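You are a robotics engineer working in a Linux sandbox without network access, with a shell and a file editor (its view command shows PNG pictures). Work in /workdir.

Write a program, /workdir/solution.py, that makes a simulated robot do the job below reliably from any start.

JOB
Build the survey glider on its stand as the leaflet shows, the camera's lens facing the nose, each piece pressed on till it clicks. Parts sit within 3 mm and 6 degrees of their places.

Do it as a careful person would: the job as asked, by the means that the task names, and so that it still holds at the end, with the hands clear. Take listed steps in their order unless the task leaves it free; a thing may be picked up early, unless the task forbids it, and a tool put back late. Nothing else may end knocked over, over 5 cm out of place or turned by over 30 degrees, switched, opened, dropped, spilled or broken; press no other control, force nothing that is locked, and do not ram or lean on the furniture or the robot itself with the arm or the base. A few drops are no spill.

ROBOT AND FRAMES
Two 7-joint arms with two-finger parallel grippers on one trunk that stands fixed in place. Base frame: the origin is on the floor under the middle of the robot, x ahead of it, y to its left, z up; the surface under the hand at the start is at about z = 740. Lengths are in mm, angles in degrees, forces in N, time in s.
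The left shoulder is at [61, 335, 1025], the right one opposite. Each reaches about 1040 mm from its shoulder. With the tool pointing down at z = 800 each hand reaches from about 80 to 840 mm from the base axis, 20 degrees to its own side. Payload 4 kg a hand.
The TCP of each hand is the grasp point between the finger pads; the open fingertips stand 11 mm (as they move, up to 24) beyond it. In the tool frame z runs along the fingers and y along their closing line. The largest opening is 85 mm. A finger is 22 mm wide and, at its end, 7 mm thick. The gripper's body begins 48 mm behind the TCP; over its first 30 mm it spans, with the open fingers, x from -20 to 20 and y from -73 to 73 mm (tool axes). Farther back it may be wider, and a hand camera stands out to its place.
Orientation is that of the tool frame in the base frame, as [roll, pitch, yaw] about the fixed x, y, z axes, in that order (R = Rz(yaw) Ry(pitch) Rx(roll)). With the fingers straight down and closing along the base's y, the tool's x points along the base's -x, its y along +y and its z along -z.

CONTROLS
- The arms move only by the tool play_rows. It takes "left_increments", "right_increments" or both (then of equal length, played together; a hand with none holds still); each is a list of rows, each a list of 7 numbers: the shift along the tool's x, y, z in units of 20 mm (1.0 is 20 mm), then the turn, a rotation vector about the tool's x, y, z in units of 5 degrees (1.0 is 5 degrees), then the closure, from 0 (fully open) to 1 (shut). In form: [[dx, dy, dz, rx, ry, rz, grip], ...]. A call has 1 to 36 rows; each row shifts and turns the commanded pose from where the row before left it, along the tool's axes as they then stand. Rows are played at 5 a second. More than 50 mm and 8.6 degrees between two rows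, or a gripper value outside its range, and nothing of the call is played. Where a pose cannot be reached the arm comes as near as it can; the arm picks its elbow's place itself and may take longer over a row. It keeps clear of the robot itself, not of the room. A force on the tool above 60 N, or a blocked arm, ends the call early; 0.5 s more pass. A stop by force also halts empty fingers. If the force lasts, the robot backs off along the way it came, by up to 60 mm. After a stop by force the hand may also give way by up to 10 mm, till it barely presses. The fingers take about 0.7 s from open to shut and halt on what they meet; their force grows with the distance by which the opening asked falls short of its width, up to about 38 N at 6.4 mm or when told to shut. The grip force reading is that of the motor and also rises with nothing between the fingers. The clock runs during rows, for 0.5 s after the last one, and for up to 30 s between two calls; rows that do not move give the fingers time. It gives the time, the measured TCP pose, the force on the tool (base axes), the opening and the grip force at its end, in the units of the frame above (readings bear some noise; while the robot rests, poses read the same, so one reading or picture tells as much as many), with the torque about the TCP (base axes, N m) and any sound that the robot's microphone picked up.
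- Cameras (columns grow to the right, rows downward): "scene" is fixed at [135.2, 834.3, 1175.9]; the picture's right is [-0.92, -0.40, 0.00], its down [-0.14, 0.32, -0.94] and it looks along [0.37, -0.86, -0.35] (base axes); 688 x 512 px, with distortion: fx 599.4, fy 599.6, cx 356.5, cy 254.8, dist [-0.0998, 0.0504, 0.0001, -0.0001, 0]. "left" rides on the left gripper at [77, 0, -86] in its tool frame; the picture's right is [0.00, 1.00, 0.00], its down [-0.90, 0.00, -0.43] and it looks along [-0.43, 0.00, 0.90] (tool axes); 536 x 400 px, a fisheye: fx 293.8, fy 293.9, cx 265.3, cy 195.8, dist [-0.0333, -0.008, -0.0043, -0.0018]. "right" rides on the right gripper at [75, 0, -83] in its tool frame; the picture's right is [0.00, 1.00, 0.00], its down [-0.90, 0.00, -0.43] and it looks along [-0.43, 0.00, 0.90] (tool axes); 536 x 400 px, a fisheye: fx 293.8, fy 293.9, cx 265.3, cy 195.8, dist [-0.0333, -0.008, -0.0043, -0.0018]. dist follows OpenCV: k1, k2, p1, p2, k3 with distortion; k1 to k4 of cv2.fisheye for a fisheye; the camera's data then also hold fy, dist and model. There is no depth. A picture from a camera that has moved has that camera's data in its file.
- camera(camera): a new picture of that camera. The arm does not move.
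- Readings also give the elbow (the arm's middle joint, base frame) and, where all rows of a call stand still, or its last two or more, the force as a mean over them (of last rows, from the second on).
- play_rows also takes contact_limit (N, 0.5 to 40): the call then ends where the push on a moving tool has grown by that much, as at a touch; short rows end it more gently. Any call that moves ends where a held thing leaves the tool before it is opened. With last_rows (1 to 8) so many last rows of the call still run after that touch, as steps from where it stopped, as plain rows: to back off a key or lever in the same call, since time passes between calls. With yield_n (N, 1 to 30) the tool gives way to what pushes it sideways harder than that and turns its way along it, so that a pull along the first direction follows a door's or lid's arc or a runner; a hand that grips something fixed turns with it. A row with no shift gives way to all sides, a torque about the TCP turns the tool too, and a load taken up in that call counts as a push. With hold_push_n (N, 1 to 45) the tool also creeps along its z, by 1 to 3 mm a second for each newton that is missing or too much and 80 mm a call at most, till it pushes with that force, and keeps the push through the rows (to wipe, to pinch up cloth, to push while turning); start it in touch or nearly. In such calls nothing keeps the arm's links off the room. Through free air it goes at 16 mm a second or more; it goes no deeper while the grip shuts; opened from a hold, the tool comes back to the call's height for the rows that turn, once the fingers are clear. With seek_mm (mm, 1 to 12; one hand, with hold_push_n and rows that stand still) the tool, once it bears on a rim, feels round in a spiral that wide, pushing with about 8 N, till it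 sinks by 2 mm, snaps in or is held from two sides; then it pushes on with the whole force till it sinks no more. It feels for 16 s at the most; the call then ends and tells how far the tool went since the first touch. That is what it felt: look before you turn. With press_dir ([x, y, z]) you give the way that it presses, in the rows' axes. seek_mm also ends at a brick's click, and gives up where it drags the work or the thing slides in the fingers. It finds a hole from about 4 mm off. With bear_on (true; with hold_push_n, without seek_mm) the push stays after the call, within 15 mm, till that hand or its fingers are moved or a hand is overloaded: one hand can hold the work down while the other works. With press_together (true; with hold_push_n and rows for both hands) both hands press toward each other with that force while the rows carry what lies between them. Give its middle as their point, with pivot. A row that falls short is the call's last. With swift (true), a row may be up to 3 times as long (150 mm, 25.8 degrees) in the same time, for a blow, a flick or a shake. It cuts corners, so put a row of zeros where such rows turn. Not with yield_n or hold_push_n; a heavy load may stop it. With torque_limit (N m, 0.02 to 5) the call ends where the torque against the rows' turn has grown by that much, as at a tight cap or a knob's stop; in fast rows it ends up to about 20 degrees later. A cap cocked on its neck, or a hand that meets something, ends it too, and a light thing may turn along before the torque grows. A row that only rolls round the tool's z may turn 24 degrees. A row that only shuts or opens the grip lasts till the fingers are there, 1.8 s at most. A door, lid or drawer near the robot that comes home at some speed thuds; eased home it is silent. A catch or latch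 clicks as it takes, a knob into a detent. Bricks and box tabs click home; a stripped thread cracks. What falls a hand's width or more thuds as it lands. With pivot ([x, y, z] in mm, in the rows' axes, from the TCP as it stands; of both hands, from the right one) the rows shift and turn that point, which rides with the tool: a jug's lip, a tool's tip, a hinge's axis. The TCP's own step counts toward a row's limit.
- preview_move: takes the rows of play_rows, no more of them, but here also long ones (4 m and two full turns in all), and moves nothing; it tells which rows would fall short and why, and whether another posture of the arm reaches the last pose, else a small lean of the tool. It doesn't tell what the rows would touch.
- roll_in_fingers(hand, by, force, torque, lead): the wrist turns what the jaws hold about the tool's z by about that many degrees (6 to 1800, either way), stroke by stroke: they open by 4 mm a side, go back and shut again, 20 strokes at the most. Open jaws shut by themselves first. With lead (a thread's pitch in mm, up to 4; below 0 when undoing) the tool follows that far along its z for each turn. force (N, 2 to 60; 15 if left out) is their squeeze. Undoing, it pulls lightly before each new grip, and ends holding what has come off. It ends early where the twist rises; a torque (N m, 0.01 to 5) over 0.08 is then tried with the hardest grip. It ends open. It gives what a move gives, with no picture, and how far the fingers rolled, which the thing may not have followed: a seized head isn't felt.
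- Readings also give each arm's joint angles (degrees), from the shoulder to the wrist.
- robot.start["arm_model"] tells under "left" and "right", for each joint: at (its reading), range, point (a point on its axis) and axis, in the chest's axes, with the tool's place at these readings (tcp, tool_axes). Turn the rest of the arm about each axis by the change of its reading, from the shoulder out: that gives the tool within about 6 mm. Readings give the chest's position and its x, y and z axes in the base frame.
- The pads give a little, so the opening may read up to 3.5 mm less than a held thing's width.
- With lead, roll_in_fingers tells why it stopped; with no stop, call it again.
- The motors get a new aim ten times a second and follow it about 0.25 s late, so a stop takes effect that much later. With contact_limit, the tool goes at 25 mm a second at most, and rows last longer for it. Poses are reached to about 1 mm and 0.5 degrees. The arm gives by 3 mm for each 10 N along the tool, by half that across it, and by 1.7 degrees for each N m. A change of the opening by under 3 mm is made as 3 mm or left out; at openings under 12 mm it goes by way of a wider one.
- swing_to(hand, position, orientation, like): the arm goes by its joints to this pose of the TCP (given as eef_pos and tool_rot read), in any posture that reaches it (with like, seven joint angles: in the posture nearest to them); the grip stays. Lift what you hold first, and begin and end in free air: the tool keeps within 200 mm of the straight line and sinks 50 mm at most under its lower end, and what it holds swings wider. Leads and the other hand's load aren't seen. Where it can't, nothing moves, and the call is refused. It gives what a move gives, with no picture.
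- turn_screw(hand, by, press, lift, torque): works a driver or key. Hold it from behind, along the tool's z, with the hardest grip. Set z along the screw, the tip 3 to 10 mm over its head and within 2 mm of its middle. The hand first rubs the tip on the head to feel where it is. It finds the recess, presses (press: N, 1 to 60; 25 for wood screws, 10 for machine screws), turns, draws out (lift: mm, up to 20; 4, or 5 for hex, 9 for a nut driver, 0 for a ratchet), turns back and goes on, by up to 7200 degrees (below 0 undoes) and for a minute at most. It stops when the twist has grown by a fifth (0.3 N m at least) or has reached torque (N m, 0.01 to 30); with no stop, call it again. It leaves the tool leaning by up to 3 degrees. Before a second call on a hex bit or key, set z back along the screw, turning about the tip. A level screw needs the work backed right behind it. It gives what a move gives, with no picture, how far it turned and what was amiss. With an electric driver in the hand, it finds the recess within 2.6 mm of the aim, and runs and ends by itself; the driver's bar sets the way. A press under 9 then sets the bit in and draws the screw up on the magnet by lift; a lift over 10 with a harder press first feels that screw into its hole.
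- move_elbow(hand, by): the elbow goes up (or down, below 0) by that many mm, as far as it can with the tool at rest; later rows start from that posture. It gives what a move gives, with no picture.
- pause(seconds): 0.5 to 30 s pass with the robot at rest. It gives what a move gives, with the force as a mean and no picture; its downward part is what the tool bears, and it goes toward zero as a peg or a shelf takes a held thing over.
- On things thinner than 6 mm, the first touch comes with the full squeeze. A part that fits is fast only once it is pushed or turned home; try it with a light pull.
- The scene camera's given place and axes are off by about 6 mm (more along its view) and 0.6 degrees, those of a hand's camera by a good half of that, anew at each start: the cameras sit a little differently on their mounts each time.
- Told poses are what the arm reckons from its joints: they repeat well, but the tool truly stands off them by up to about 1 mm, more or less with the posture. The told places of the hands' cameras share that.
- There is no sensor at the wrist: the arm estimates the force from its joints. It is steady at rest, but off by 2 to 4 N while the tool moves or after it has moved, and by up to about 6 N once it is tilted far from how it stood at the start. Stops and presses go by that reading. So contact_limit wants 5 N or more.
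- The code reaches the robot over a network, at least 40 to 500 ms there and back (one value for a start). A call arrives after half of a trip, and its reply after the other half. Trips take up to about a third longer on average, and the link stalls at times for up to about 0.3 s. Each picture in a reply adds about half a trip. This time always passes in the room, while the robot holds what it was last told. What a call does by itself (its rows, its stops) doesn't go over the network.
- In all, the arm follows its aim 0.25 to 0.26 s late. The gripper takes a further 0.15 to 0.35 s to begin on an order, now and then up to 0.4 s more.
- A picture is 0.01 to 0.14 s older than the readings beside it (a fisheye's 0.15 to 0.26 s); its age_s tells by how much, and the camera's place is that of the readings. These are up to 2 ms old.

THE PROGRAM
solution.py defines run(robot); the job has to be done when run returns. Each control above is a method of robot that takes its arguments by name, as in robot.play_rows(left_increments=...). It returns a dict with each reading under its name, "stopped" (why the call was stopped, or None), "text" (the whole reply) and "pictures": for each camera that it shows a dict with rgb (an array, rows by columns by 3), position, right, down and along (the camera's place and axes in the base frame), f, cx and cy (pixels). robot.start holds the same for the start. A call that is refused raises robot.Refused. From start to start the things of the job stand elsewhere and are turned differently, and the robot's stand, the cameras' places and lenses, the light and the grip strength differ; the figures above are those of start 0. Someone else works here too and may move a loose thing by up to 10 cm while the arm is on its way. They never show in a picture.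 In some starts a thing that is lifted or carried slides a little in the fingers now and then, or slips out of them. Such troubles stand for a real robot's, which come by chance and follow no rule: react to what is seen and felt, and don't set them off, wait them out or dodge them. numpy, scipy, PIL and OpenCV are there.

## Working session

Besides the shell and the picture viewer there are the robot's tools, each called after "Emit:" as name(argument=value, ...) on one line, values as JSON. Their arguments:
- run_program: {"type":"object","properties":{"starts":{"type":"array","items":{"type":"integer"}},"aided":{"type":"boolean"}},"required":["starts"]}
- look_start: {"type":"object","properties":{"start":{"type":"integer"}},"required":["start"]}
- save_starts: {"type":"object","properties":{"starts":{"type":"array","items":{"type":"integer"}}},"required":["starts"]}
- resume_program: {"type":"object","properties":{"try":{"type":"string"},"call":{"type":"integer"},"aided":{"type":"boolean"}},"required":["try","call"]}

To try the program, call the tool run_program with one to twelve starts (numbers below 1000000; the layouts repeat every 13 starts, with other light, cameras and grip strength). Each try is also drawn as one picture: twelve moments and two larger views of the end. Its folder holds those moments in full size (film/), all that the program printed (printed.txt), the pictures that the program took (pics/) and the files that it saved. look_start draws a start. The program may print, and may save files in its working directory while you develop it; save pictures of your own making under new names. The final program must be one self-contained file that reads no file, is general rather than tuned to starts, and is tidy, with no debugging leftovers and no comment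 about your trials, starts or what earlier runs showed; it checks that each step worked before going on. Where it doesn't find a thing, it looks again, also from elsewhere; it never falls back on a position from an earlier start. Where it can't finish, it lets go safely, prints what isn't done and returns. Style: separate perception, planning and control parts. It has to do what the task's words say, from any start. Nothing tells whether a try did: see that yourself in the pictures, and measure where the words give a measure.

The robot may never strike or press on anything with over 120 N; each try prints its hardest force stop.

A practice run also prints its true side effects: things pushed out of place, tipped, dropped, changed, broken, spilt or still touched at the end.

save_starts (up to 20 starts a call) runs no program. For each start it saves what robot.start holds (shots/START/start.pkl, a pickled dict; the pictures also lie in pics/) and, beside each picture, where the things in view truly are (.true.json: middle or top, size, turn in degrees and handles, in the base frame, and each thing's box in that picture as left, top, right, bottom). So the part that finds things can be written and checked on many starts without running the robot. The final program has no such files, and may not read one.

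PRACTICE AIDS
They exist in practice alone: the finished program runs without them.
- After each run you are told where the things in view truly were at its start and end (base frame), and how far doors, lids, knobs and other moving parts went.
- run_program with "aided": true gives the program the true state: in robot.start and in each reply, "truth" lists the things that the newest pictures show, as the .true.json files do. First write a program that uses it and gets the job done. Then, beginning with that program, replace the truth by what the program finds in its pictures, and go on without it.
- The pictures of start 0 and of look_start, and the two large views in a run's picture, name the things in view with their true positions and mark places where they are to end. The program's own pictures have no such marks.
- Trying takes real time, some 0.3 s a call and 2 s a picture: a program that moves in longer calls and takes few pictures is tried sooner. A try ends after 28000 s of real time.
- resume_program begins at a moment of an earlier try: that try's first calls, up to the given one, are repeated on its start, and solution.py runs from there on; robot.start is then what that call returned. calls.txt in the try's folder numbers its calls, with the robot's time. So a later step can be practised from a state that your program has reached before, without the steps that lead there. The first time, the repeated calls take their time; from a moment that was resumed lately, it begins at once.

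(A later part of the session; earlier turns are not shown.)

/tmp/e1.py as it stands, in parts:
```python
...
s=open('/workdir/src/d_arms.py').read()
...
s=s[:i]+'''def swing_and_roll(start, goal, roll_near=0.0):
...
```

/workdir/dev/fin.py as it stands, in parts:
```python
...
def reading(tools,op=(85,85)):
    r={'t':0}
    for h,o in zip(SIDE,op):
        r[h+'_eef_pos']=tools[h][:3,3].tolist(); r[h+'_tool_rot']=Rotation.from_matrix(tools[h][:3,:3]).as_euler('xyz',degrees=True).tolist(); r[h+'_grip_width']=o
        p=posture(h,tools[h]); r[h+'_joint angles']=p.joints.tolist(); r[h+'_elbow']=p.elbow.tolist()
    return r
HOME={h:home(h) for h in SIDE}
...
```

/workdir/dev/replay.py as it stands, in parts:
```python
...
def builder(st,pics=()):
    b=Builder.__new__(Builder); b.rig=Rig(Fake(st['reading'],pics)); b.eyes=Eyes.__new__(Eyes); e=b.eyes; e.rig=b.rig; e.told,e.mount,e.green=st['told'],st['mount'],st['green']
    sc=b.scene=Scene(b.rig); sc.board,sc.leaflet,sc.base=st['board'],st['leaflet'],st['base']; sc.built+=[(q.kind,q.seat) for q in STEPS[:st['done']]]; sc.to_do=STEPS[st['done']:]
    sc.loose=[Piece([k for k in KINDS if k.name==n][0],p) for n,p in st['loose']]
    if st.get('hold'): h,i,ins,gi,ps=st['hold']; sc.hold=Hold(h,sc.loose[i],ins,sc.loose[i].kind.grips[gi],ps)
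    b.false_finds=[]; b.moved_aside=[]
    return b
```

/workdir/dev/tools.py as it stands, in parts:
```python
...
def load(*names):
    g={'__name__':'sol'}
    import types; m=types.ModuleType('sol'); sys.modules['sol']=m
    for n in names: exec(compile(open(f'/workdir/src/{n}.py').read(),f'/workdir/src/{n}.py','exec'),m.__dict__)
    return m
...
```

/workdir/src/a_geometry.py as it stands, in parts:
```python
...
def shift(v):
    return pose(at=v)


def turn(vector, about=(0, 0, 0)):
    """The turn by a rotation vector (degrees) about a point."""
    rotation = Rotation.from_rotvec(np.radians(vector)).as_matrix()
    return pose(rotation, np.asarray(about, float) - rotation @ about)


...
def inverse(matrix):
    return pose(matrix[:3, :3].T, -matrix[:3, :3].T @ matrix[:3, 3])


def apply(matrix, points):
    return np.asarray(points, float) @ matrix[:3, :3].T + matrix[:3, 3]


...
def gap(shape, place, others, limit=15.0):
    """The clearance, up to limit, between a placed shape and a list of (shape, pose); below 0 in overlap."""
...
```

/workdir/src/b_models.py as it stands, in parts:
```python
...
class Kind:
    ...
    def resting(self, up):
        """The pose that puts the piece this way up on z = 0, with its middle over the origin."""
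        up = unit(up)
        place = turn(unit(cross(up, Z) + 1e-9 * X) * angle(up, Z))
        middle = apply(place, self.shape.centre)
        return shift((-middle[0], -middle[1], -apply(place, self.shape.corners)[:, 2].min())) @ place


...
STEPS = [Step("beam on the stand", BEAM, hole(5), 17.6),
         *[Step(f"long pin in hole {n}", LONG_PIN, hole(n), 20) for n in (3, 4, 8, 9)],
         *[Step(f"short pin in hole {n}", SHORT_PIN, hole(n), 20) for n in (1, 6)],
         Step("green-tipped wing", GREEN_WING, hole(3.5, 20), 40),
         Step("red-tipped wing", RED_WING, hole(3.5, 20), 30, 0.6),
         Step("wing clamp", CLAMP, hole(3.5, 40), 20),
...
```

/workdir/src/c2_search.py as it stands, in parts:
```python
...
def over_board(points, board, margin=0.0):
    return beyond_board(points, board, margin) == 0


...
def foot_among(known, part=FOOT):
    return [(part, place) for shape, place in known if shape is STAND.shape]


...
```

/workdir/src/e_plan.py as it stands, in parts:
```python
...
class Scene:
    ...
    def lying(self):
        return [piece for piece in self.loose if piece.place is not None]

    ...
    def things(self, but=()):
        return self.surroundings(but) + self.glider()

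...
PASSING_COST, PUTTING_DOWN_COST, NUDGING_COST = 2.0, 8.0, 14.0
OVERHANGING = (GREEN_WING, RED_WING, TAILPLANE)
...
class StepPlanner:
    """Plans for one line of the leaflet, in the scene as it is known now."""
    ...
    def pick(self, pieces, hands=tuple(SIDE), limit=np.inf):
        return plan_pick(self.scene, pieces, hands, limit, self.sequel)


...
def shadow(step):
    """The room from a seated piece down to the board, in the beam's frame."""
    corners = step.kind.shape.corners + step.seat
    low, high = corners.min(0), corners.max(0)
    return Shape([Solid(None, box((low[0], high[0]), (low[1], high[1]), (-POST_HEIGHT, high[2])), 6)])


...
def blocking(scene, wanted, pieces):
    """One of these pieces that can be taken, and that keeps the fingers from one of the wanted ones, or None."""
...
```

Emit:
run_program(starts=[66,67,68,69,70,73])

```text
start 66: the program ran to its end; ended at 1047 s after 629 calls; force stops 0; side effects: none; picture: runs/035_start66/film.png
truly, at the start (base frame, mm): glider stand middle [508.0, -10.0, 783.0], turned -90.0 degrees; fuselage beam middle [444.0, 93.0, 759.0], turned -98.0 degrees; long jumbo pin middle [355.0, 11.0, 755.0], turned -120.0 degrees; long jumbo pin middle [465.0, -175.0, 756.0], turned -10.0 degrees; long jumbo pin middle [435.0, -299.0, 756.0], turned 72.0 degrees; long jumbo pin middle [422.0, -242.0, 756.0], turned -24.0 degrees; short jumbo pin middle [454.0, -232.0, 756.0], turned 43.0 degrees; short jumbo pin middle [431.0, -355.0, 756.0], turned -64.0 degrees; green-tipped wing middle [612.0, 319.0, 762.0], turned -88.0 degrees; red-tipped wing middle [598.0, -210.0, 762.0], turned -92.0 degrees; wing clamp middle [459.0, 336.0, 759.0], turned 150.0 degrees; tailplane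 middle [521.0, -244.0, 759.0], turned -84.0 degrees; tail fin middle [516.0, 335.0, 756.0], turned 99.0 degrees; canopy middle [429.0, 164.0, 760.0], turned 152.0 degrees; camera pod middle [493.0, 236.0, 764.0], turned -20.0 degrees; glider board middle [500.0, -10.0, 750.0], turned -90.0 degrees
truly, at the end (base frame, mm): glider stand middle [509.0, -10.0, 783.0], turned -90.0 degrees; fuselage beam middle [498.0, -10.0, 809.0], turned -90.0 degrees; long jumbo pin middle [469.0, -10.0, 828.0], turned 11.0 degrees; long jumbo pin middle [489.0, -10.0, 828.0], turned -79.0 degrees; long jumbo pin middle [569.0, -10.0, 828.0], turned -100.0 degrees; long jumbo pin middle [589.0, -10.0, 828.0], turned -100.0 degrees; green-tipped wing middle [479.0, 81.0, 832.0], turned -90.0 degrees; red-tipped wing middle [479.0, -100.0, 832.0], turned -90.0 degrees; wing clamp middle [479.0, -10.0, 848.0], turned 90.0 degrees; tailplane middle [581.0, -9.0, 828.0], turned -90.0 degrees; tail fin middle [584.0, -10.0, 873.0], turned -90.0 degrees; canopy middle [429.0, -10.0, 833.0], turned 91.0 degrees; camera pod middle [525.0, -10.0, 834.0], turned -90.0 degrees; teal t-shirt middle [693.0, -510.0, 772.0], its own corners (two of the hem, then the upper outer ends) [[614.0, -515.0, 741.0], [686.0, -506.0, 741.0], [743.0, -609.0, 741.0], [638.0, -434.0, 741.0]], the middle of its top edge [777.0, -533.0, 745.0], 21% lying open; duster middle [681.0, 514.0, 758.0], its own corners [[775.0, 566.0, 745.0], [772.0, 479.0, 750.0], [589.0, 508.0, 741.0], [642.0, 600.0, 741.0]], 25% lying open
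beam on the stand: done
long pin in hole 3: done
long pin in hole 4: done
long pin in hole 8: done
long pin in hole 9: done
short pin in hole 1: done
short pin in hole 6: done
green-tipped wing: done
red-tipped wing: done
wing clamp: done
tailplane: done
fin: done
canopy: done
camera pod: done
The glider is built.

start 67: the program ran to its end; ended at 1353 s after 593 calls; force stops 0; side effects: none; picture: runs/035_start67/film.png
truly, at the start (base frame, mm): glider stand middle [658.0, -10.0, 783.0], turned -90.0 degrees; fuselage beam middle [679.0, 64.0, 759.0], turned 89.0 degrees; long jumbo pin middle [528.0, 143.0, 756.0], turned -63.0 degrees; long jumbo pin middle [612.0, -193.0, 756.0], turned 60.0 degrees; long jumbo pin middle [522.0, -362.0, 756.0], turned 11.0 degrees; long jumbo pin middle [649.0, -368.0, 756.0], turned -60.0 degrees; short jumbo pin middle [639.0, -311.0, 756.0], turned -76.0 degrees; short jumbo pin middle [585.0, -298.0, 756.0], turned 65.0 degrees; green-tipped wing middle [743.0, 246.0, 762.0], turned -88.0 degrees; red-tipped wing middle [748.0, -210.0, 762.0], turned -92.0 degrees; wing clamp middle [571.0, 228.0, 759.0], turned -114.0 degrees; tailplane middle [670.0, -215.0, 759.0], turned -87.0 degrees; tail fin middle [579.0, 303.0, 756.0], turned 167.0 degrees; canopy middle [611.0, 163.0, 760.0], turned -51.0 degrees; camera pod middle [660.0, 251.0, 764.0], turned 54.0 degrees; glider board middle [650.0, -10.0, 750.0], turned -90.0 degrees
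truly, at the end (base frame, mm): glider stand middle [658.0, -10.0, 783.0], turned -90.0 degrees; fuselage beam middle [669.0, -10.0, 809.0], turned 90.0 degrees; long jumbo pin middle [598.0, -10.0, 828.0], turned -102.0 degrees; long jumbo pin middle [578.0, -10.0, 828.0], turned -78.0 degrees; long jumbo pin middle [698.0, -10.0, 828.0], turned -76.0 degrees; long jumbo pin middle [678.0, -10.0, 828.0], turned -77.0 degrees; short jumbo pin middle [638.0, -10.0, 818.0], turned 173.0 degrees; short jumbo pin middle [738.0, -10.0, 818.0], turned -79.0 degrees; green-tipped wing middle [688.0, -100.0, 832.0], turned 91.0 degrees; red-tipped wing middle [687.0, 81.0, 832.0], turned 90.0 degrees; wing clamp middle [688.0, -10.0, 848.0], turned -89.0 degrees; tailplane middle [711.0, -162.0, 759.0], turned -89.0 degrees; tail fin middle [579.0, 303.0, 756.0], turned 167.0 degrees; canopy middle [620.0, 187.0, 760.0], turned -61.0 degrees; camera pod middle [660.0, 251.0, 764.0], turned 54.0 degrees
beam on the stand: done
long pin in hole 3: done
long pin in hole 4: done
long pin in hole 8: done
long pin in hole 9: done
short pin in hole 1: done
short pin in hole 6: done
green-tipped wing: the piece has slipped out of the fingers
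green-tipped wing: done
red-tipped wing: done
wing clamp: done
tailplane: the tailplane is no longer where it was seen
tailplane: the fingers can't get at the tailplane
Stopping: the tailplane is nowhere to be seen.
Not done: tailplane, fin, canopy, camera pod.

start 68: the program ran to its end; ended at 1184 s after 612 calls; force stops 0; side effects: none; picture: runs/035_start68/film.png
truly, at the start (base frame, mm): glider stand middle [458.0, -10.0, 783.0], turned -90.0 degrees; fuselage beam middle [440.0, 82.0, 759.0], turned -90.0 degrees; long jumbo pin middle [316.0, -91.0, 756.0], turned 24.0 degrees; long jumbo pin middle [393.0, -379.0, 756.0], turned 62.0 degrees; long jumbo pin middle [445.0, -185.0, 756.0], turned 75.0 degrees; long jumbo pin middle [378.0, -316.0, 756.0], turned -68.0 degrees; short jumbo pin middle [369.0, -169.0, 756.0], turned -37.0 degrees; short jumbo pin middle [490.0, -200.0, 756.0], turned -29.0 degrees; green-tipped wing middle [543.0, 246.0, 762.0], turned -88.0 degrees; red-tipped wing middle [548.0, -211.0, 762.0], turned -92.0 degrees; wing clamp middle [372.0, 347.0, 759.0], turned -160.0 degrees; tailplane middle [453.0, -300.0, 759.0], turned 105.0 degrees; tail fin middle [446.0, 315.0, 756.0], turned -113.0 degrees; canopy middle [371.0, 226.0, 760.0], turned 16.0 degrees; camera pod middle [476.0, 181.0, 764.0], turned 137.0 degrees; teal t-shirt middle [643.0, -511.0, 772.0], its own corners (two of the hem, then the upper outer ends) [[564.0, -515.0, 741.0], [636.0, -507.0, 741.0], [692.0, -609.0, 741.0], [588.0, -434.0, 741.0]], the middle of its top edge [727.0, -533.0, 745.0], 21% lying open
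truly, at the end (base frame, mm): glider stand middle [458.0, -10.0, 783.0], turned -90.0 degrees; fuselage beam middle [448.0, -10.0, 809.0], turned -90.0 degrees; long jumbo pin middle [538.0, -10.0, 829.0], turned -10.0 degrees; long jumbo pin middle [418.0, -10.0, 829.0], turned 79.0 degrees; long jumbo pin middle [518.0, -10.0, 828.0], turned -168.0 degrees; long jumbo pin middle [438.0, -11.0, 829.0], turned -101.0 degrees; green-tipped wing middle [429.0, 80.0, 832.0], turned -90.0 degrees; red-tipped wing middle [429.0, -101.0, 832.0], turned -90.0 degrees; wing clamp middle [428.0, -10.0, 848.0], turned 90.0 degrees; tailplane middle [530.0, -10.0, 828.0], turned -89.0 degrees; tail fin middle [533.0, -10.0, 873.0], turned -90.0 degrees; canopy middle [378.0, -10.0, 833.0], turned 89.0 degrees; camera pod middle [474.0, -10.0, 834.0], turned -89.0 degrees; teal t-shirt middle [643.0, -511.0, 772.0], its own corners (two of the hem, then the upper outer ends) [[564.0, -515.0, 741.0], [636.0, -507.0, 741.0], [692.0, -609.0, 741.0], [588.0, -434.0, 741.0]], the middle of its top edge [727.0, -533.0, 745.0], 21% lying open; duster middle [631.0, 514.0, 758.0], its own corners [[725.0, 566.0, 745.0], [722.0, 479.0, 750.0], [540.0, 507.0, 741.0], [593.0, 600.0, 741.0]], 25% lying open
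beam on the stand: done
long pin in hole 3: done
long pin in hole 4: done
long pin in hole 8: done
long pin in hole 9: done
short pin in hole 1: the fingers did not get hold of the short pin
short pin in hole 1: done
short pin in hole 6: done
green-tipped wing: done
red-tipped wing: done
wing clamp: done
tailplane: done
fin: done
canopy: done
camera pod: done
The glider is built.

start 69: the program ran to its end; ended at 1024 s after 615 calls; force stops 0; side effects: none; picture: runs/035_start69/film.png
truly, at the start (base frame, mm): glider stand middle [508.0, 40.0, 783.0], turned -90.0 degrees; fuselage beam middle [490.0, 132.0, 759.0], turned -90.0 degrees; long jumbo pin middle [342.0, -170.0, 753.0], turned -144.0 degrees; long jumbo pin middle [451.0, -210.0, 756.0], turned -42.0 degrees; long jumbo pin middle [428.0, -299.0, 756.0], turned -28.0 degrees; long jumbo pin middle [415.0, -208.0, 756.0], turned -8.0 degrees; short jumbo pin middle [358.0, -240.0, 756.0], turned -16.0 degrees; short jumbo pin middle [447.0, -135.0, 756.0], turned 2.0 degrees; green-tipped wing middle [593.0, 296.0, 762.0], turned -88.0 degrees; red-tipped wing middle [598.0, -160.0, 762.0], turned -92.0 degrees; wing clamp middle [424.0, 311.0, 759.0], turned -89.0 degrees; tailplane middle [507.0, -295.0, 759.0], turned 86.0 degrees; tail fin middle [467.0, 273.0, 756.0], turned 174.0 degrees; canopy middle [494.0, 393.0, 760.0], turned 113.0 degrees; camera pod middle [416.0, 367.0, 764.0], turned 51.0 degrees; glider board middle [500.0, 40.0, 750.0], turned -90.0 degrees
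truly, at the end (base frame, mm): glider stand middle [509.0, 41.0, 783.0], turned -90.0 degrees; fuselage beam middle [498.0, 41.0, 809.0], turned -90.0 degrees; long jumbo pin middle [568.0, 41.0, 828.0], turned 167.0 degrees; long jumbo pin middle [469.0, 41.0, 829.0], turned 170.0 degrees; long jumbo pin middle [489.0, 41.0, 829.0], turned -99.0 degrees; long jumbo pin middle [588.0, 41.0, 828.0], turned -101.0 degrees; green-tipped wing middle [481.0, 131.0, 832.0], turned -91.0 degrees; red-tipped wing middle [480.0, -50.0, 832.0], turned -90.0 degrees; wing clamp middle [479.0, 41.0, 848.0], turned -88.0 degrees; tailplane middle [581.0, 41.0, 828.0], turned -90.0 degrees; tail fin middle [584.0, 41.0, 873.0], turned -89.0 degrees; canopy middle [429.0, 41.0, 833.0], turned -91.0 degrees; camera pod middle [525.0, 41.0, 834.0], turned -91.0 degrees; teal t-shirt middle [693.0, -460.0, 772.0], its own corners (two of the hem, then the upper outer ends) [[614.0, -465.0, 741.0], [686.0, -456.0, 741.0], [743.0, -559.0, 741.0], [638.0, -384.0, 741.0]], the middle of its top edge [777.0, -483.0, 745.0], 21% lying open; duster middle [681.0, 564.0, 758.0], its own corners [[774.0, 616.0, 745.0], [772.0, 529.0, 750.0], [589.0, 558.0, 741.0], [642.0, 650.0, 741.0]], 25% lying open
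beam on the stand: done
long pin in hole 3: done
long pin in hole 4: done
long pin in hole 8: done
long pin in hole 9: done
short pin in hole 1: done
short pin in hole 6: done
green-tipped wing: done
red-tipped wing: done
wing clamp: done
tailplane: done
fin: done
canopy: done
camera pod: done
The glider is built.

start 70: the program ran to its end; ended at 1049 s after 616 calls; force stops 0; side effects: none; picture: runs/035_start70/film.png
truly, at the start (base frame, mm): glider stand middle [458.0, -60.0, 783.0], turned -90.0 degrees; fuselage beam middle [437.0, 64.0, 759.0], turned -90.0 degrees; long jumbo pin middle [266.0, -235.0, 747.0], turned -4.0 degrees; long jumbo pin middle [352.0, -436.0, 756.0], turned 62.0 degrees; long jumbo pin middle [460.0, -229.0, 756.0], turned -30.0 degrees; long jumbo pin middle [338.0, -360.0, 779.0], turned -90.0 degrees; short jumbo pin middle [384.0, -222.0, 756.0], turned -18.0 degrees; short jumbo pin middle [335.0, -395.0, 756.0], turned -70.0 degrees; green-tipped wing middle [539.0, 194.0, 762.0], turned 80.0 degrees; red-tipped wing middle [548.0, -260.0, 762.0], turned -92.0 degrees; wing clamp middle [449.0, 109.0, 759.0], turned 83.0 degrees; tailplane middle [427.0, -341.0, 759.0], turned -128.0 degrees; tail fin middle [435.0, 323.0, 752.0], turned 100.0 degrees; canopy middle [428.0, 257.0, 760.0], turned 8.0 degrees; camera pod middle [461.0, 171.0, 764.0], turned 90.0 degrees; glider board middle [450.0, -60.0, 750.0], turned -90.0 degrees
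truly, at the end (base frame, mm): glider stand middle [458.0, -60.0, 783.0], turned -90.0 degrees; fuselage beam middle [448.0, -60.0, 809.0], turned -90.0 degrees; long jumbo pin middle [518.0, -60.0, 829.0], turned 11.0 degrees; long jumbo pin middle [418.0, -60.0, 828.0], turned 101.0 degrees; long jumbo pin middle [438.0, -60.0, 828.0], turned 103.0 degrees; long jumbo pin middle [538.0, -60.0, 829.0], turned -88.0 degrees; green-tipped wing middle [429.0, 30.0, 832.0], turned -90.0 degrees; red-tipped wing middle [429.0, -151.0, 832.0], turned -90.0 degrees; wing clamp middle [428.0, -60.0, 848.0], turned 91.0 degrees; tailplane middle [531.0, -60.0, 828.0], turned -90.0 degrees; tail fin middle [534.0, -60.0, 873.0], turned -90.0 degrees; canopy middle [378.0, -60.0, 833.0], turned -90.0 degrees; camera pod middle [474.0, -60.0, 834.0], turned -90.0 degrees; duster middle [631.0, 464.0, 758.0], its own corners [[725.0, 516.0, 745.0], [722.0, 429.0, 750.0], [539.0, 458.0, 741.0], [592.0, 550.0, 741.0]], 25% lying open; teal t-shirt middle [643.0, -560.0, 772.0], its own corners (two of the hem, then the upper outer ends) [[564.0, -565.0, 741.0], [636.0, -556.0, 741.0], [693.0, -659.0, 741.0], [588.0, -484.0, 741.0]], the middle of its top edge [727.0, -583.0, 745.0], 21% lying open; glider board middle [450.0, -60.0, 750.0], turned -90.0 degrees
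beam on the stand: done
long pin in hole 3: done
long pin in hole 4: done
long pin in hole 8: done
long pin in hole 9: done
short pin in hole 1: the fingers did not get hold of the short pin
short pin in hole 1: done
short pin in hole 6: done
green-tipped wing: done
red-tipped wing: done
wing clamp: done
tailplane: done
fin: done
canopy: done
camera pod: done
The glider is built.

start 73: the program ran to its end; ended at 912 s after 551 calls; force stops 0; side effects: none; picture: runs/035_start73/film.png
truly, at the start (base frame, mm): glider stand middle [467.0, -21.0, 783.0], turned -108.0 degrees; fuselage beam middle [490.0, 82.0, 759.0], turned -90.0 degrees; long jumbo pin middle [388.0, -140.0, 779.0], turned -90.0 degrees; long jumbo pin middle [435.0, -322.0, 756.0], turned 149.0 degrees; long jumbo pin middle [456.0, -169.0, 756.0], turned -163.0 degrees; long jumbo pin middle [503.0, -340.0, 756.0], turned -123.0 degrees; short jumbo pin middle [461.0, -364.0, 756.0], turned -105.0 degrees; short jumbo pin middle [360.0, -320.0, 756.0], turned -177.0 degrees; green-tipped wing middle [593.0, 246.0, 762.0], turned -88.0 degrees; red-tipped wing middle [598.0, -210.0, 762.0], turned -92.0 degrees; wing clamp middle [475.0, 247.0, 759.0], turned -116.0 degrees; tailplane middle [520.0, -215.0, 759.0], turned -87.0 degrees; tail fin middle [386.0, 195.0, 756.0], turned 47.0 degrees; canopy middle [406.0, 336.0, 760.0], turned -156.0 degrees; camera pod middle [444.0, 190.0, 764.0], turned -27.0 degrees; glider board middle [500.0, -10.0, 750.0], turned -90.0 degrees
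truly, at the end (base frame, mm): glider stand middle [467.0, -21.0, 783.0], turned -108.0 degrees; fuselage beam middle [477.0, -24.0, 809.0], turned 72.0 degrees; long jumbo pin middle [505.0, -34.0, 828.0], turned 89.0 degrees; long jumbo pin middle [391.0, 4.0, 828.0], turned -96.0 degrees; long jumbo pin middle [486.0, -27.0, 828.0], turned -97.0 degrees; long jumbo pin middle [410.0, -2.0, 828.0], turned 151.0 degrees; green-tipped wing middle [466.0, -116.0, 832.0], turned 72.0 degrees; red-tipped wing middle [524.0, 56.0, 832.0], turned 71.0 degrees; wing clamp middle [496.0, -30.0, 848.0], turned -109.0 degrees; tailplane middle [398.0, 2.0, 828.0], turned 72.0 degrees; tail fin middle [396.0, 2.0, 873.0], turned 72.0 degrees; canopy middle [543.0, -46.0, 833.0], turned -109.0 degrees; camera pod middle [452.0, -16.0, 834.0], turned 71.0 degrees; teal t-shirt middle [693.0, -510.0, 772.0], its own corners (two of the hem, then the upper outer ends) [[614.0, -515.0, 741.0], [686.0, -506.0, 741.0], [743.0, -609.0, 741.0], [638.0, -434.0, 741.0]], the middle of its top edge [777.0, -533.0, 745.0], 21% lying open; duster middle [681.0, 514.0, 758.0], its own corners [[775.0, 566.0, 745.0], [772.0, 479.0, 750.0], [589.0, 508.0, 741.0], [642.0, 600.0, 741.0]], 25% lying open
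beam on the stand: done
long pin in hole 3: done
long pin in hole 4: done
long pin in hole 8: done
long pin in hole 9: done
short pin in hole 1: done
short pin in hole 6: done
green-tipped wing: done
red-tipped wing: done
wing clamp: done
tailplane: done
fin: done
canopy: done
camera pod: done
The glider is built.
```

View /workdir/runs/035_start67/film.png

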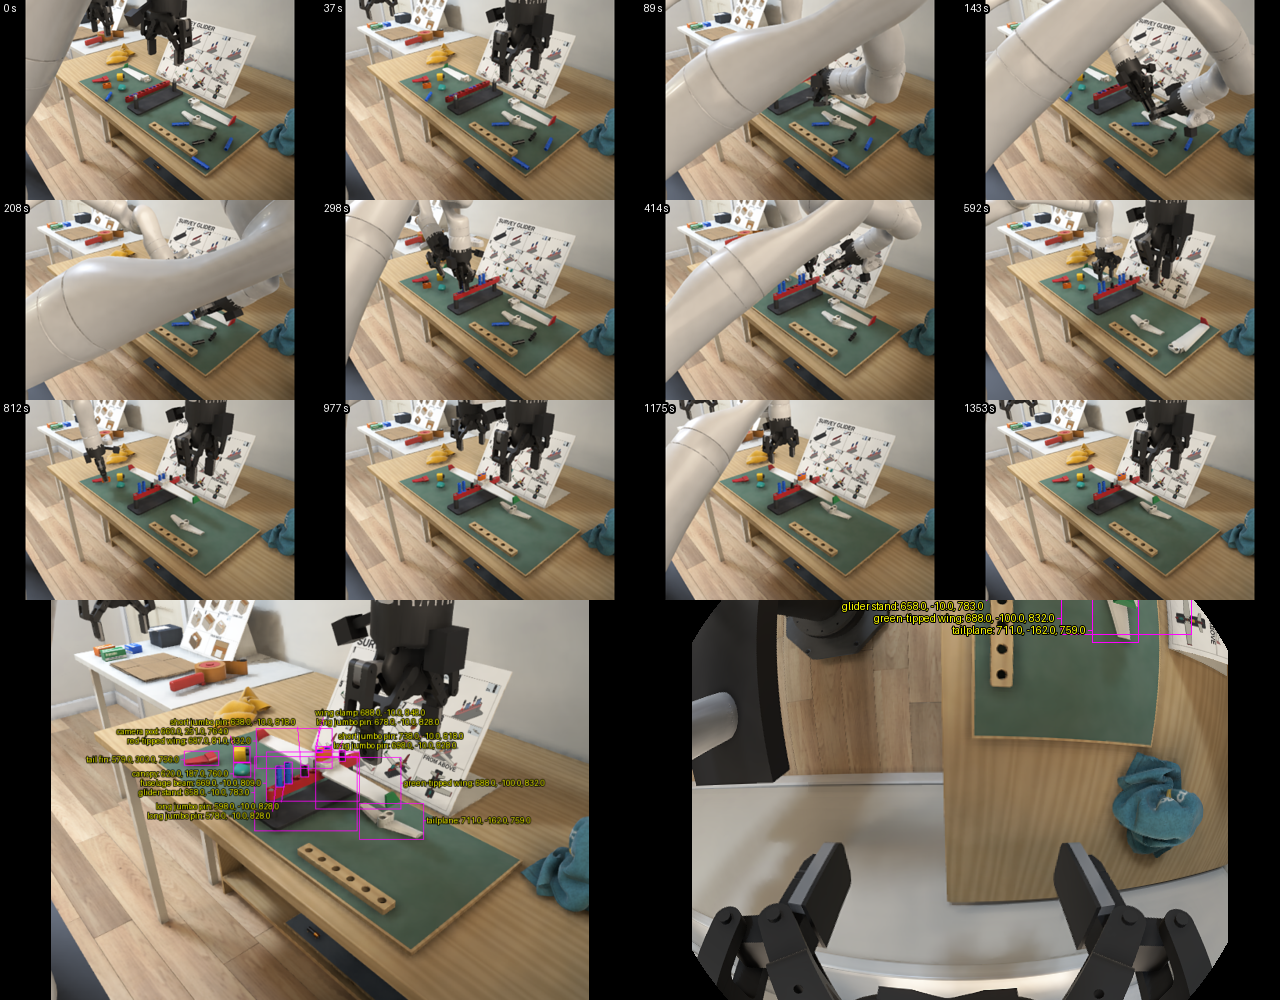

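```bash
cd /workdir; cat src/d_arms.py src/c3_measure.py; grep -n camera runs/035_start67/calls.txt | tail -75 | awk '{printf "%s:%s ", $1,$2}'
```

```text
# ======================================================================================================
# Planning: reach and paths
# ======================================================================================================

SIDE = {"left": 1, "right": -1}
SHOULDER = np.array([61.0, 335.0, 1025.0])
UPPER_ARM, FOREARM, WRIST_TO_TCP = 420.8, 314.3, 309.5
SWIVELS = np.array([5.0, 15, 25, 35, 45])
JOINT_AXES = np.array([-Z, Y, Z, Y, Z, Y, Z])
JOINT_LIMITS = np.array([168.0, 120, 168, 143, 168, 115, 170])
SIDEWAYS_ROOM, ELBOW_SAG = 620.0, 40.0


def other(hand):
    return "left" if hand == "right" else "right"


def signed_angles(a, b, axis):
    return np.degrees(np.arctan2((cross(a, b) * axis).sum(-1), (a * b).sum(-1)))


@dataclass
class Posture:
    """A way for an arm to hold a pose. The strain is 0 in comfort and over 1 out of reach."""
    joints: np.ndarray
    elbow: np.ndarray
    wrist: np.ndarray
    strain: float


def posture(hand, tool):
    """The easiest posture with the elbow up and a little out. The right arm mirrors the left one."""
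    mirror = np.diag([1, SIDE[hand], 1, 1])
    tool = mirror @ tool @ mirror
    wrist = tool[:3, 3] - WRIST_TO_TCP * tool[:3, 2]
    span, line = np.linalg.norm(wrist - SHOULDER), unit(wrist - SHOULDER)
    along = np.clip((UPPER_ARM ** 2 - FOREARM ** 2 + span ** 2) / (2 * span), 0, UPPER_ARM - 0.1)
    up = unit(Z - line * line[2])
    around = np.outer(np.cos(np.radians(SWIVELS)), up) + np.outer(np.sin(np.radians(SWIVELS)), cross(up, line))
    elbows = SHOULDER + along * line + np.sqrt(UPPER_ARM ** 2 - along ** 2) * around
    upper, fore, point = unit(elbows - SHOULDER), unit(wrist - elbows), tool[:3, 2]
    lift, bend, nod = unit(cross(Z, upper)), unit(cross(upper, fore)), unit(cross(fore, point))
    joints = np.column_stack([signed_angles(lift, Y, Z), signed_angles(Z, upper, lift),
                              signed_angles(lift, bend, upper), signed_angles(upper, fore, bend),
                              signed_angles(bend, nod, fore), signed_angles(fore, point, nod),
                              signed_angles(nod, -tool[:3, 1], point)])
    rise = np.degrees(np.arcsin(line[2]) + np.arccos(along / UPPER_ARM))
    strains = [(np.abs(joints[:, 4]) - 70) / 60, (joints[:, 5] - 95) / 18, (np.abs(SWIVELS - 25) - 10) / 40,
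               1 + (np.maximum(elbows[:, 1], wrist[1]) - SIDEWAYS_ROOM) / 50]
    usual = joints[len(SWIVELS) // 2]
    common = max(0, (span - 690) / 41, (330 - span) / 65, (rise - 78) / 20,
                 (32 - usual[5]) / 20, (abs(usual[6]) - 115) / 40)
    strains = np.maximum(np.max(strains, 0), common)
    best = np.argmin(strains + np.abs(SWIVELS - 25) / 1000)
    return Posture(joints[best], apply(mirror, elbows[best]), apply(mirror, wrist), float(strains[best]))


def linkage(joints):
    """The left arm's joint axes, elbow and wrist (with the tool's axes) at some joint angles."""
    turns = Rotation.from_rotvec(JOINT_AXES * np.radians(joints)[:, None]).as_matrix()
    rotations = list(itertools.accumulate(turns, np.dot))
    elbow = SHOULDER + UPPER_ARM * rotations[2][:, 2]
    wrist = pose(rotations[6] * [-1, -1, 1], elbow + FOREARM * rotations[4][:, 2])
    return np.einsum("ijk,ik->ij", rotations, JOINT_AXES), elbow, wrist


def follow(hand, joints, poses):
    """The joint angles after an arm has gone through some poses with the least motion, as its controller does.

    None if it comes near a joint's end, a straight wrist or the side of the room, nearer than it already is.
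    """
    def margins(joints, elbow):
        return np.r_[JOINT_LIMITS - np.abs(joints), joints[3] - 12, np.abs(joints[[1, 5]]) - 8,
                     (SIDEWAYS_ROOM + 20 - elbow[1]) / 5, (elbow[2] - SHOULDER[2] - 60) / 5]

    mirror = np.diag([1, SIDE[hand], 1, 1])
    axes, elbow, wrist = linkage(joints)
    least = np.minimum(margins(joints, elbow) - 4, 0)
    for tool in poses:
        levers = wrist[:3, 3] - np.array([SHOULDER] * 3 + [elbow] + [wrist[:3, 3]] * 3)
        slopes = np.vstack([np.radians(cross(axes, levers)).T, axes.T])
        joints = joints + np.linalg.pinv(slopes) @ offset(wrist, mirror @ tool @ mirror @ shift(-Z * WRIST_TO_TCP))
        axes, elbow, wrist = linkage(joints)
        if (margins(joints, elbow) < least).any():
            return None
    return joints


def settled(hand, joints, tool):
    """The joint angles at a pose once a sagging elbow has been lifted; None if the wrist is flipped or wound up."""
    easiest = posture(hand, tool)
    if joints is None or joints[5] < 0 or np.abs(joints - easiest.joints)[[4, 6]].max() > 100:
        return None
    return easiest.joints if easiest.elbow[2] - linkage(joints)[1][2] > ELBOW_SAG else joints


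def home(hand):
    """Where a hand waits, high up on its own side."""
    return frame(-SIDE[hand] * X, -Z, (480, 370 * SIDE[hand], 1060))


def swing_and_roll(start, goal, roll_near=0.0):
    """The rotation vector that swings the fingers the short way, and the roll about them that is left to do."""
    swing = unit(cross(start[:3, 2], goal[:3, 2])) * angle(start[:3, 2], goal[:3, 2])
    roll = signed_angles((turn(swing) @ start)[:3, 0], goal[:3, 0], goal[:3, 2])
    return swing, float(roll_near + (roll - roll_near + 180) % 360 - 180)


def between(start, goal, step, step_angle, roll_near=0.0):
    """Poses along a straight line from start to goal; the hand rolls the way round that is nearer to roll_near."""
    swing, roll = swing_and_roll(start, goal, roll_near)
    way = goal[:3, 3] - start[:3, 3]
    count = int(np.ceil(max(np.linalg.norm(way) / step, np.hypot(roll, np.linalg.norm(swing)) / step_angle, 1)))
    return [pose((turn(swing * s) @ start @ turn(Z * roll * s))[:3, :3], start[:3, 3] + way * s)
            for s in np.arange(count + 1) / count]


# ======================================================================================================
# Perception: measuring a lying, held or seated piece
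# ======================================================================================================

OTHER_ARM_SLACK = (2, 2, 2, 0.25, 0.25, 0.25)


def support_in(body, view):
    """The share of a fitted body's outline that lies on edges in one of its views; 1 if that shows too little."""
    part, traces = copy.copy(body), [trace for trace in body.traces or () if trace.view is view]
    if traces:
        rate(part, traces)
    return part.support if traces and part.seen > 60 else 1.0


def fair_support(kind, place, things):
    """The share of a piece's outline that a close view shows at least. Black shows least, above all on the foot."""
    if kind.colour != "dark":
        return 0.52
    return 0.28 if gap(kind.shape, place, foot_among(things)) < 10 else 0.42


def lying_body(kind, place, views, board, things):
    """The fitted body of a piece last seen at a pose. Unless it lies flat and fits well, it is also sought afresh."""
    best, view = remeasure(kind, place, views, things), views[-1]
    pixels = np.argwhere(view.uncovered([], 0) & ~view.uncovered([(kind.shape, best.place)], 0))[:, ::-1]
    if len(pixels) < 40 or best.support > 0.8 and angle(best.place[2, :3], kind.way_up(best.place[2, :3])) < 7:
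        return best
    guesses = lying_guesses(kind, pixels, ColourMap(view, kind.colour, things), board)
    rivals = [rival for guess in guesses if (rival := refine(kind, guess, views, things)).beats(best, 15)
              and rival.support > max(0.6, best.support - 0.05)]
    return remeasure(kind, max(rivals, key=lambda rival: rival.evidence).place, views, things) if rivals else best


def brought_to_rest(kind, body, view, board, things):
    """A lying piece's pose, laid flat if it nearly is and moved along the line of sight till it rests on something.

    The fitted pose stays as it is if the picture speaks against that.
    """
    middle, up = apply(body.place, kind.shape.centre), body.place[:3, :3] @ kind.way_up(body.place[2, :3])
    sight = unit(middle - view.eye)

    def lowered(place, supports):
        hover = min(gap(kind.shape, place, [(GROUND, board)]), max(gap(kind.shape, place, supports), 0))
        return shift(sight * hover / -sight[2]) @ place

    place = lowered(turn(unit(cross(up, Z)) * angle(up, Z), middle) @ body.place, [])
    if angle(up, Z) > 7 or gap(kind.shape, place, things) < -1:
        place = lowered(body.place, things)
    rested = refine(kind, place, [view], things, (5, 5, 0.05, 0.1, 0.1, 10))
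    return rested.place if rested.support > support_in(body, view) - 0.18 else body.place


def held_body(kind, inside, own, views, blockers, loose):
    """The fitted body of a piece in the fingers of the hand that took the view own, and its pose in that hand.

    It can slide and tip only along the pads, and the farther it seems to have done so, the clearer that has to be.
    The mounts of the loose views are taken to be a little off.
    """
    def fitted(start):
        copies = {view: copy.copy(view) for view in views}
        slack = (2.5, 2 if own in loose else 0.8, 2.5, 2, 3, 4)
        body = Body(kind.shape, own.tool @ start, slack, own.tool[:3, :3], apply(inverse(start), 15 * Z))
        fit([body], list(copies.values()), blockers, loose=[([copies[view]], OTHER_ARM_SLACK) for view in loose])
        body.evidence -= np.dot(apart(body.place, own.tool @ inside, body.pivot), (1.5, 0.8))
        worst = min(support_in(body, view) for view in copies.values())
        return body, own.mount @ inverse(copies[own].camera) @ body.place, worst

    best = fitted(inside)
    tips = [turn(tip * Y, 15 * Z) for tip in (8, -8, 17, -17, 28, -28)]
    for change in [shift(6 * way) for way in (Z, -Z, X, -X)] + tips:
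        if best[2] < (0.75 if len(views) > 1 else 0.6):
            rival = fitted(change @ inside)
            best = rival if rival[2] > 0.45 and rival[0].beats(best[0], 5) else best
    return best[:2]


def mix_up_of(kind, body, blockers):
    """The turn after which a fitted piece fits clearly better, or None."""
    best, least = None, body.evidence + 25
    for mix_up in kind.mix_ups:
        rival = Body(body.shape, body.place @ mix_up, (1, 1, 1, 1, 1, 1))
        fit([rival], [trace.view for trace in body.traces], blockers, reaches=(3, 2))
        if rival.evidence > least:
            best, least = mix_up, rival.evidence
    return best


@functools.lru_cache(None)
def assembly(parts):
    """One shape for some (kind, seat), in the beam's frame."""
    return Shape([Solid(solid.colour, solid.corners + seat, 3 if solid.radius > 60 else 2)
                  for kind, seat in parts for solid in kind.shape.solids if solid.colour != "hole"])


def glider_body(built, base):
    """The stand with all that is built on it, to be fitted. It stands level on the board."""
    level = frame(base[:3, 1], Z, (*base[:2, 3], BOARD_TOP + POST_HEIGHT))
    return Body(assembly(tuple(built)), level, (8, 8, 1.5, 0.4, 0.4, 3), pivot=(0, 0, 0))


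def seated_body(step, place, views, blockers):
    """The fitted body of a piece that should sit at a pose, but may stand anywhere up its stroke."""
    best = None
    for height in np.arange(0, step.stroke + 5, 7):
        if best is None or best.support < 0.6:
            body = Body(step.kind.shape, shift(height * Z) @ place, (2, 2, 5, 2, 2, 4), pivot=(0, 0, 0))
            fit([body], views, blockers, reaches=(8, 4, 3, 2))
            best = body if best is None or body.evidence > best.evidence + 8 else best
    return best
303:303:509.1 305:305:513.0 306:306:513.4 312:312:524.9 313:313:525.3 319:319:534.1 322:322:536.5 326:326:543.4 335:335:558.6 338:338:561.5 341:341:563.9 345:345:570.5 355:355:586.5 358:358:589.1 362:362:596.4 370:370:608.0 373:373:610.9 377:377:618.0 385:385:633.3 388:388:635.9 391:391:641.6 394:394:644.0 398:398:651.1 406:406:662.8 409:409:665.1 413:413:671.8 423:423:689.2 426:426:691.6 430:430:698.8 436:436:710.6 437:437:711.0 439:439:713.6 440:440:714.0 446:446:731.0 447:447:731.4 452:452:743.7 455:455:746.2 459:459:752.8 467:467:772.9 468:468:773.4 470:470:775.7 471:471:776.1 477:477:787.3 478:478:787.7 483:483:801.6 486:486:804.7 490:490:811.5 496:496:821.6 497:497:822.0 499:499:824.5 500:500:825.0 506:506:841.3 507:507:841.7 513:513:852.2 516:516:855.2 521:521:862.9 524:524:865.5 527:527:870.8 530:530:878.9 536:536:895.7 539:539:898.3 542:542:904.1 545:545:912.2 550:550:946.4 553:553:978.9 556:556:1011.3 559:559:1043.9 564:564:1079.4 567:567:1112.0 570:570:1144.6 575:575:1182.4 580:580:1219.0 585:585:1255.1 588:588:1287.7 591:591:1320.4 
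```

```bash
cd /workdir && cat > dev/under.py <<'E'
"""under.py N seed [kinds]: the wanted piece at random places near/under the wings; lists those without a pick"""
from views import *
import collections
N,seed=int(sys.argv[1]),int(sys.argv[2]); rng=np.random.default_rng(seed)
S={}
for f in sorted(glob.glob('/workdir/runs/02[0149]_*/state_*.pkl')):
    st=pickle.load(open(f,'rb'))
    if 'reading' in st and 8<=st['done']<14 and not st.get('hold') and st['base'] is not None: S[int(f.split('start')[1].split('/')[0])%13,st['done']]=st
keys=[k for k in sorted(S) if len(sys.argv)<4 or str(k[1]) in sys.argv[3:]]; C=collections.Counter(); print(sorted({k[0] for k in keys})); TT=0
from fin import reading,HOME
for i in range(N):
    k=keys[rng.integers(len(keys))]; sc=builder({**S[k],'reading':reading(HOME)}).scene; step=sc.to_do[0]; p=next(p for p in sc.loose if p.kind is step.kind); kind=p.kind
    shadows=[(shadow(s),sc.base) for s in STEPS[:k[1]] if s.kind in OVERHANGING]
    for _ in range(3000):
        up=kind.ups[0] if rng.random()<.6 else kind.ups[rng.integers(len(kind.ups))]
        place=sc.board@shift((rng.uniform(-140,140),rng.uniform(-280,280),0))@turn(Z*rng.uniform(0,360))@kind.resting(up)
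        if gap(kind.shape,place,shadows,20)<8 and gap(kind.shape,place,sc.things(but=[p]))>1 and over_board(apply(place,kind.shape.centre),sc.board,-10): break
    p.place=place; t=time.process_time(); pl=StepPlanner(sc,step).pick([p]); TT+=time.process_time()-t
    tag='none' if not pl else 'dear' if pl.cost>NUDGING_COST else 'ok'
    if not pl and blocking(sc,[p],sc.lying()): tag='aside'
    C[kind.name,tag]+=1
    if tag=='none': rel=inverse(sc.base)@place; print(k,kind.name,'board x',sc.board[0,3].round(),'at',apply(place,kind.shape.centre).round().tolist(),'rel',apply(rel,kind.shape.centre)[:2].round().tolist(),'up',np.round(up,1).tolist(),'yaw',np.degrees(np.arctan2(rel[1,0],rel[0,0])).round(),'foot',round(gap(kind.shape,place,foot_among(sc.things()),99)),flush=True)
print(sorted(C.items()),f'{TT/N:.1f}s each')
E
(timeout 500 python3 dev/under.py 100 1 > /tmp/o1.txt 2>&1 &); timeout 500 python3 dev/under.py 100 2 > /tmp/o2.txt 2>&1; sleep 15; cat /tmp/o1.txt /tmp/o2.txt
```

```text
[0, 1, 3, 4, 5, 6, 7, 8, 9, 10, 11, 12]
(10, 9) wing clamp board x 400.0 at [404.0, 83.0, 758.0] rel [4.0, -143.0] up [0.0, 1.0, 0.0] yaw -127.0 foot 61
(7, 13) camera pod board x 400.0 at [348.0, -165.0, 763.0] rel [25.0, 135.0] up [0.0, 0.0, 1.0] yaw 28.0 foot 78
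(5, 10) tailplane board x 449.0 at [455.0, -167.0, 763.0] rel [2.0, 108.0] up [0.0, -0.2, -1.0] yaw -37.0 foot 10
(0, 9) wing clamp board x 500.0 at [485.0, -32.0, 758.0] rel [23.0, 71.0] up [0.0, 0.0, 1.0] yaw -8.0 foot 24
(5, 12) canopy board x 449.0 at [385.0, 11.0, 763.0] rel [73.0, -71.0] up [-0.0, -0.0, -1.0] yaw 109.0 foot 15
(1, 11) fin board x 500.0 at [464.0, -106.0, 756.0] rel [44.0, 96.0] up [0.0, 1.0, -0.1] yaw 78.0 foot 24
(6, 12) canopy board x 388.0 at [419.0, 226.0, 760.0] rel [12.0, 142.0] up [0.0, 1.0, -0.0] yaw 52.0 foot 84
(12, 12) canopy board x 450.0 at [394.0, 116.0, 760.0] rel [65.0, -76.0] up [0.0, 1.0, -0.0] yaw -52.0 foot 14
(10, 10) tailplane board x 400.0 at [359.0, -124.0, 763.0] rel [51.0, 66.0] up [0.0, -0.2, -1.0] yaw -95.0 foot 7
(10, 9) wing clamp board x 400.0 at [342.0, 64.0, 758.0] rel [67.0, -125.0] up [0.0, 0.0, 1.0] yaw -132.0 foot 71
(4, 13) camera pod board x 499.0 at [512.0, 98.0, 763.0] rel [-4.0, -57.0] up [0.0, 0.0, 1.0] yaw 50.0 foot 3
(10, 13) camera pod board x 400.0 at [404.0, -132.0, 761.0] rel [6.0, 72.0] up [0.0, 1.0, 0.0] yaw -133.0 foot 13
(5, 10) tailplane board x 449.0 at [376.0, 18.0, 763.0] rel [81.0, -76.0] up [0.0, -0.2, -1.0] yaw 10.0 foot 15
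(9, 10) tailplane board x 449.0 at [399.0, 49.0, 758.0] rel [58.0, -59.0] up [0.0, 0.0, 1.0] yaw -89.0 foot 1
(8, 9) wing clamp board x 500.0 at [567.0, 94.0, 758.0] rel [58.0, 141.0] up [0.0, 0.0, 1.0] yaw -48.0 foot 86
(3, 12) canopy board x 449.0 at [471.0, 153.0, 763.0] rel [-12.0, -163.0] up [-0.0, -0.0, -1.0] yaw 165.0 foot 99
(1, 11) fin board x 500.0 at [443.0, -109.0, 756.0] rel [65.0, 100.0] up [0.0, 1.0, -0.1] yaw -13.0 foot 27
(10, 11) fin board x 400.0 at [359.0, -140.0, 756.0] rel [51.0, 79.0] up [0.0, 1.0, -0.1] yaw 89.0 foot 15
(1, 13) camera pod board x 500.0 at [468.0, -151.0, 763.0] rel [38.0, 141.0] up [0.0, 0.0, 1.0] yaw 55.0 foot 82
(10, 12) canopy board x 400.0 at [393.0, 75.0, 760.0] rel [16.0, -135.0] up [0.0, 1.0, -0.0] yaw 120.0 foot 77
(3, 13) camera pod board x 449.0 at [466.0, 50.0, 763.0] rel [-9.0, -60.0] up [0.0, 0.0, 1.0] yaw 137.0 foot 7
(0, 13) camera pod board x 500.0 at [444.0, -47.0, 763.0] rel [64.0, 86.0] up [0.0, 0.0, 1.0] yaw 62.0 foot 27
(5, 12) canopy board x 449.0 at [414.0, 45.0, 760.0] rel [44.0, -105.0] up [0.0, 1.0, -0.0] yaw 36.0 foot 34
(5, 9) wing clamp board x 449.0 at [446.0, -128.0, 758.0] rel [11.0, 68.0] up [0.0, 0.0, 1.0] yaw -81.0 foot 11
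(6, 9) wing clamp board x 388.0 at [405.0, 149.0, 758.0] rel [5.0, 63.0] up [0.0, 0.0, 1.0] yaw 63.0 foot 8
[(('camera pod', 'dear'), 2), (('camera pod', 'none'), 6), (('camera pod', 'ok'), 10), (('canopy', 'none'), 6), (('canopy', 'ok'), 5), (('fin', 'dear'), 3), (('fin', 'none'), 3), (('fin', 'ok'), 17), (('red-tipped wing', 'ok'), 9), (('tailplane', 'dear'), 3), (('tailplane', 'none'), 4), (('tailplane', 'ok'), 15), (('wing clamp', 'dear'), 1), (('wing clamp', 'none'), 6), (('wing clamp', 'ok'), 10)] 1.0s each
[0, 1, 3, 4, 5, 6, 7, 8, 9, 10, 11, 12]
(8, 10) tailplane board x 500.0 at [536.0, 97.0, 758.0] rel [25.0, 132.0] up [0.0, 0.0, 1.0] yaw -21.0 foot 23
(5, 9) wing clamp board x 449.0 at [428.0, -174.0, 758.0] rel [30.0, 114.0] up [0.0, 0.0, 1.0] yaw 54.0 foot 59
(1, 13) camera pod board x 500.0 at [491.0, -90.0, 763.0] rel [16.0, 80.0] up [0.0, 0.0, 1.0] yaw -111.0 foot 23
(5, 9) wing clamp board x 449.0 at [416.0, -121.0, 758.0] rel [42.0, 60.0] up [0.0, 0.0, 1.0] yaw 82.0 foot 3
(0, 9) wing clamp board x 500.0 at [499.0, -101.0, 758.0] rel [9.0, 140.0] up [0.0, 0.0, 1.0] yaw 34.0 foot 88
(0, 10) tailplane board x 500.0 at [499.0, 200.0, 758.0] rel [9.0, -158.0] up [0.0, 0.0, 1.0] yaw 39.0 foot 52
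(11, 12) canopy board x 450.0 at [415.0, -194.0, 760.0] rel [44.0, 135.0] up [0.0, 1.0, -0.0] yaw 48.0 foot 78
(9, 10) tailplane board x 449.0 at [408.0, -122.0, 758.0] rel [50.0, 111.0] up [0.0, 0.0, 1.0] yaw -147.0 foot 11
(5, 12) canopy board x 449.0 at [422.0, -206.0, 763.0] rel [36.0, 147.0] up [-0.0, -0.0, -1.0] yaw 163.0 foot 97
(8, 13) camera pod board x 500.0 at [476.0, -139.0, 763.0] rel [45.0, -109.0] up [0.0, 0.0, 1.0] yaw -59.0 foot 51
(10, 11) fin board x 400.0 at [418.0, -215.0, 756.0] rel [-9.0, 155.0] up [0.0, 1.0, -0.1] yaw 162.0 foot 70
(5, 9) wing clamp board x 449.0 at [405.0, -118.0, 758.0] rel [52.0, 57.0] up [0.0, 0.0, 1.0] yaw 159.0 foot 7
(12, 9) wing clamp board x 450.0 at [434.0, 177.0, 758.0] rel [24.0, -137.0] up [0.0, 0.0, 1.0] yaw 117.0 foot 81
(6, 12) canopy board x 388.0 at [366.0, 22.0, 760.0] rel [-20.0, -67.0] up [0.0, 1.0, -0.0] yaw -76.0 foot 7
(11, 10) tailplane board x 450.0 at [441.0, 58.0, 758.0] rel [20.0, -118.0] up [0.0, 0.0, 1.0] yaw -158.0 foot 6
(1, 13) camera pod board x 500.0 at [552.0, -76.0, 763.0] rel [-45.0, 66.0] up [0.0, 0.0, 1.0] yaw -39.0 foot 11
(9, 11) fin board x 449.0 at [388.0, 87.0, 756.0] rel [70.0, -97.0] up [0.0, 1.0, -0.1] yaw -37.0 foot 18
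(3, 12) canopy board x 449.0 at [460.0, -96.0, 760.0] rel [-4.0, 85.0] up [0.0, 1.0, -0.0] yaw -152.0 foot 21
(12, 11) fin board x 450.0 at [467.0, -50.0, 756.0] rel [-8.0, 90.0] up [0.0, 1.0, -0.1] yaw 146.0 foot 13
(7, 11) fin board x 400.0 at [295.0, 40.0, 756.0] rel [81.0, -70.0] up [0.0, 1.0, -0.1] yaw 100.0 foot 10
(12, 11) fin board x 450.0 at [463.0, -82.0, 756.0] rel [-4.0, 122.0] up [0.0, 1.0, -0.1] yaw -47.0 foot 55
[(('camera pod', 'none'), 3), (('camera pod', 'ok'), 5), (('canopy', 'dear'), 1), (('canopy', 'none'), 4), (('canopy', 'ok'), 13), (('fin', 'dear'), 4), (('fin', 'none'), 5), (('fin', 'ok'), 11), (('red-tipped wing', 'dear'), 5), (('red-tipped wing', 'ok'), 10), (('tailplane', 'dear'), 3), (('tailplane', 'none'), 4), (('tailplane', 'ok'), 18), (('wing clamp', 'dear'), 2), (('wing clamp', 'none'), 5), (('wing clamp', 'ok'), 7)] 2.9s each
```

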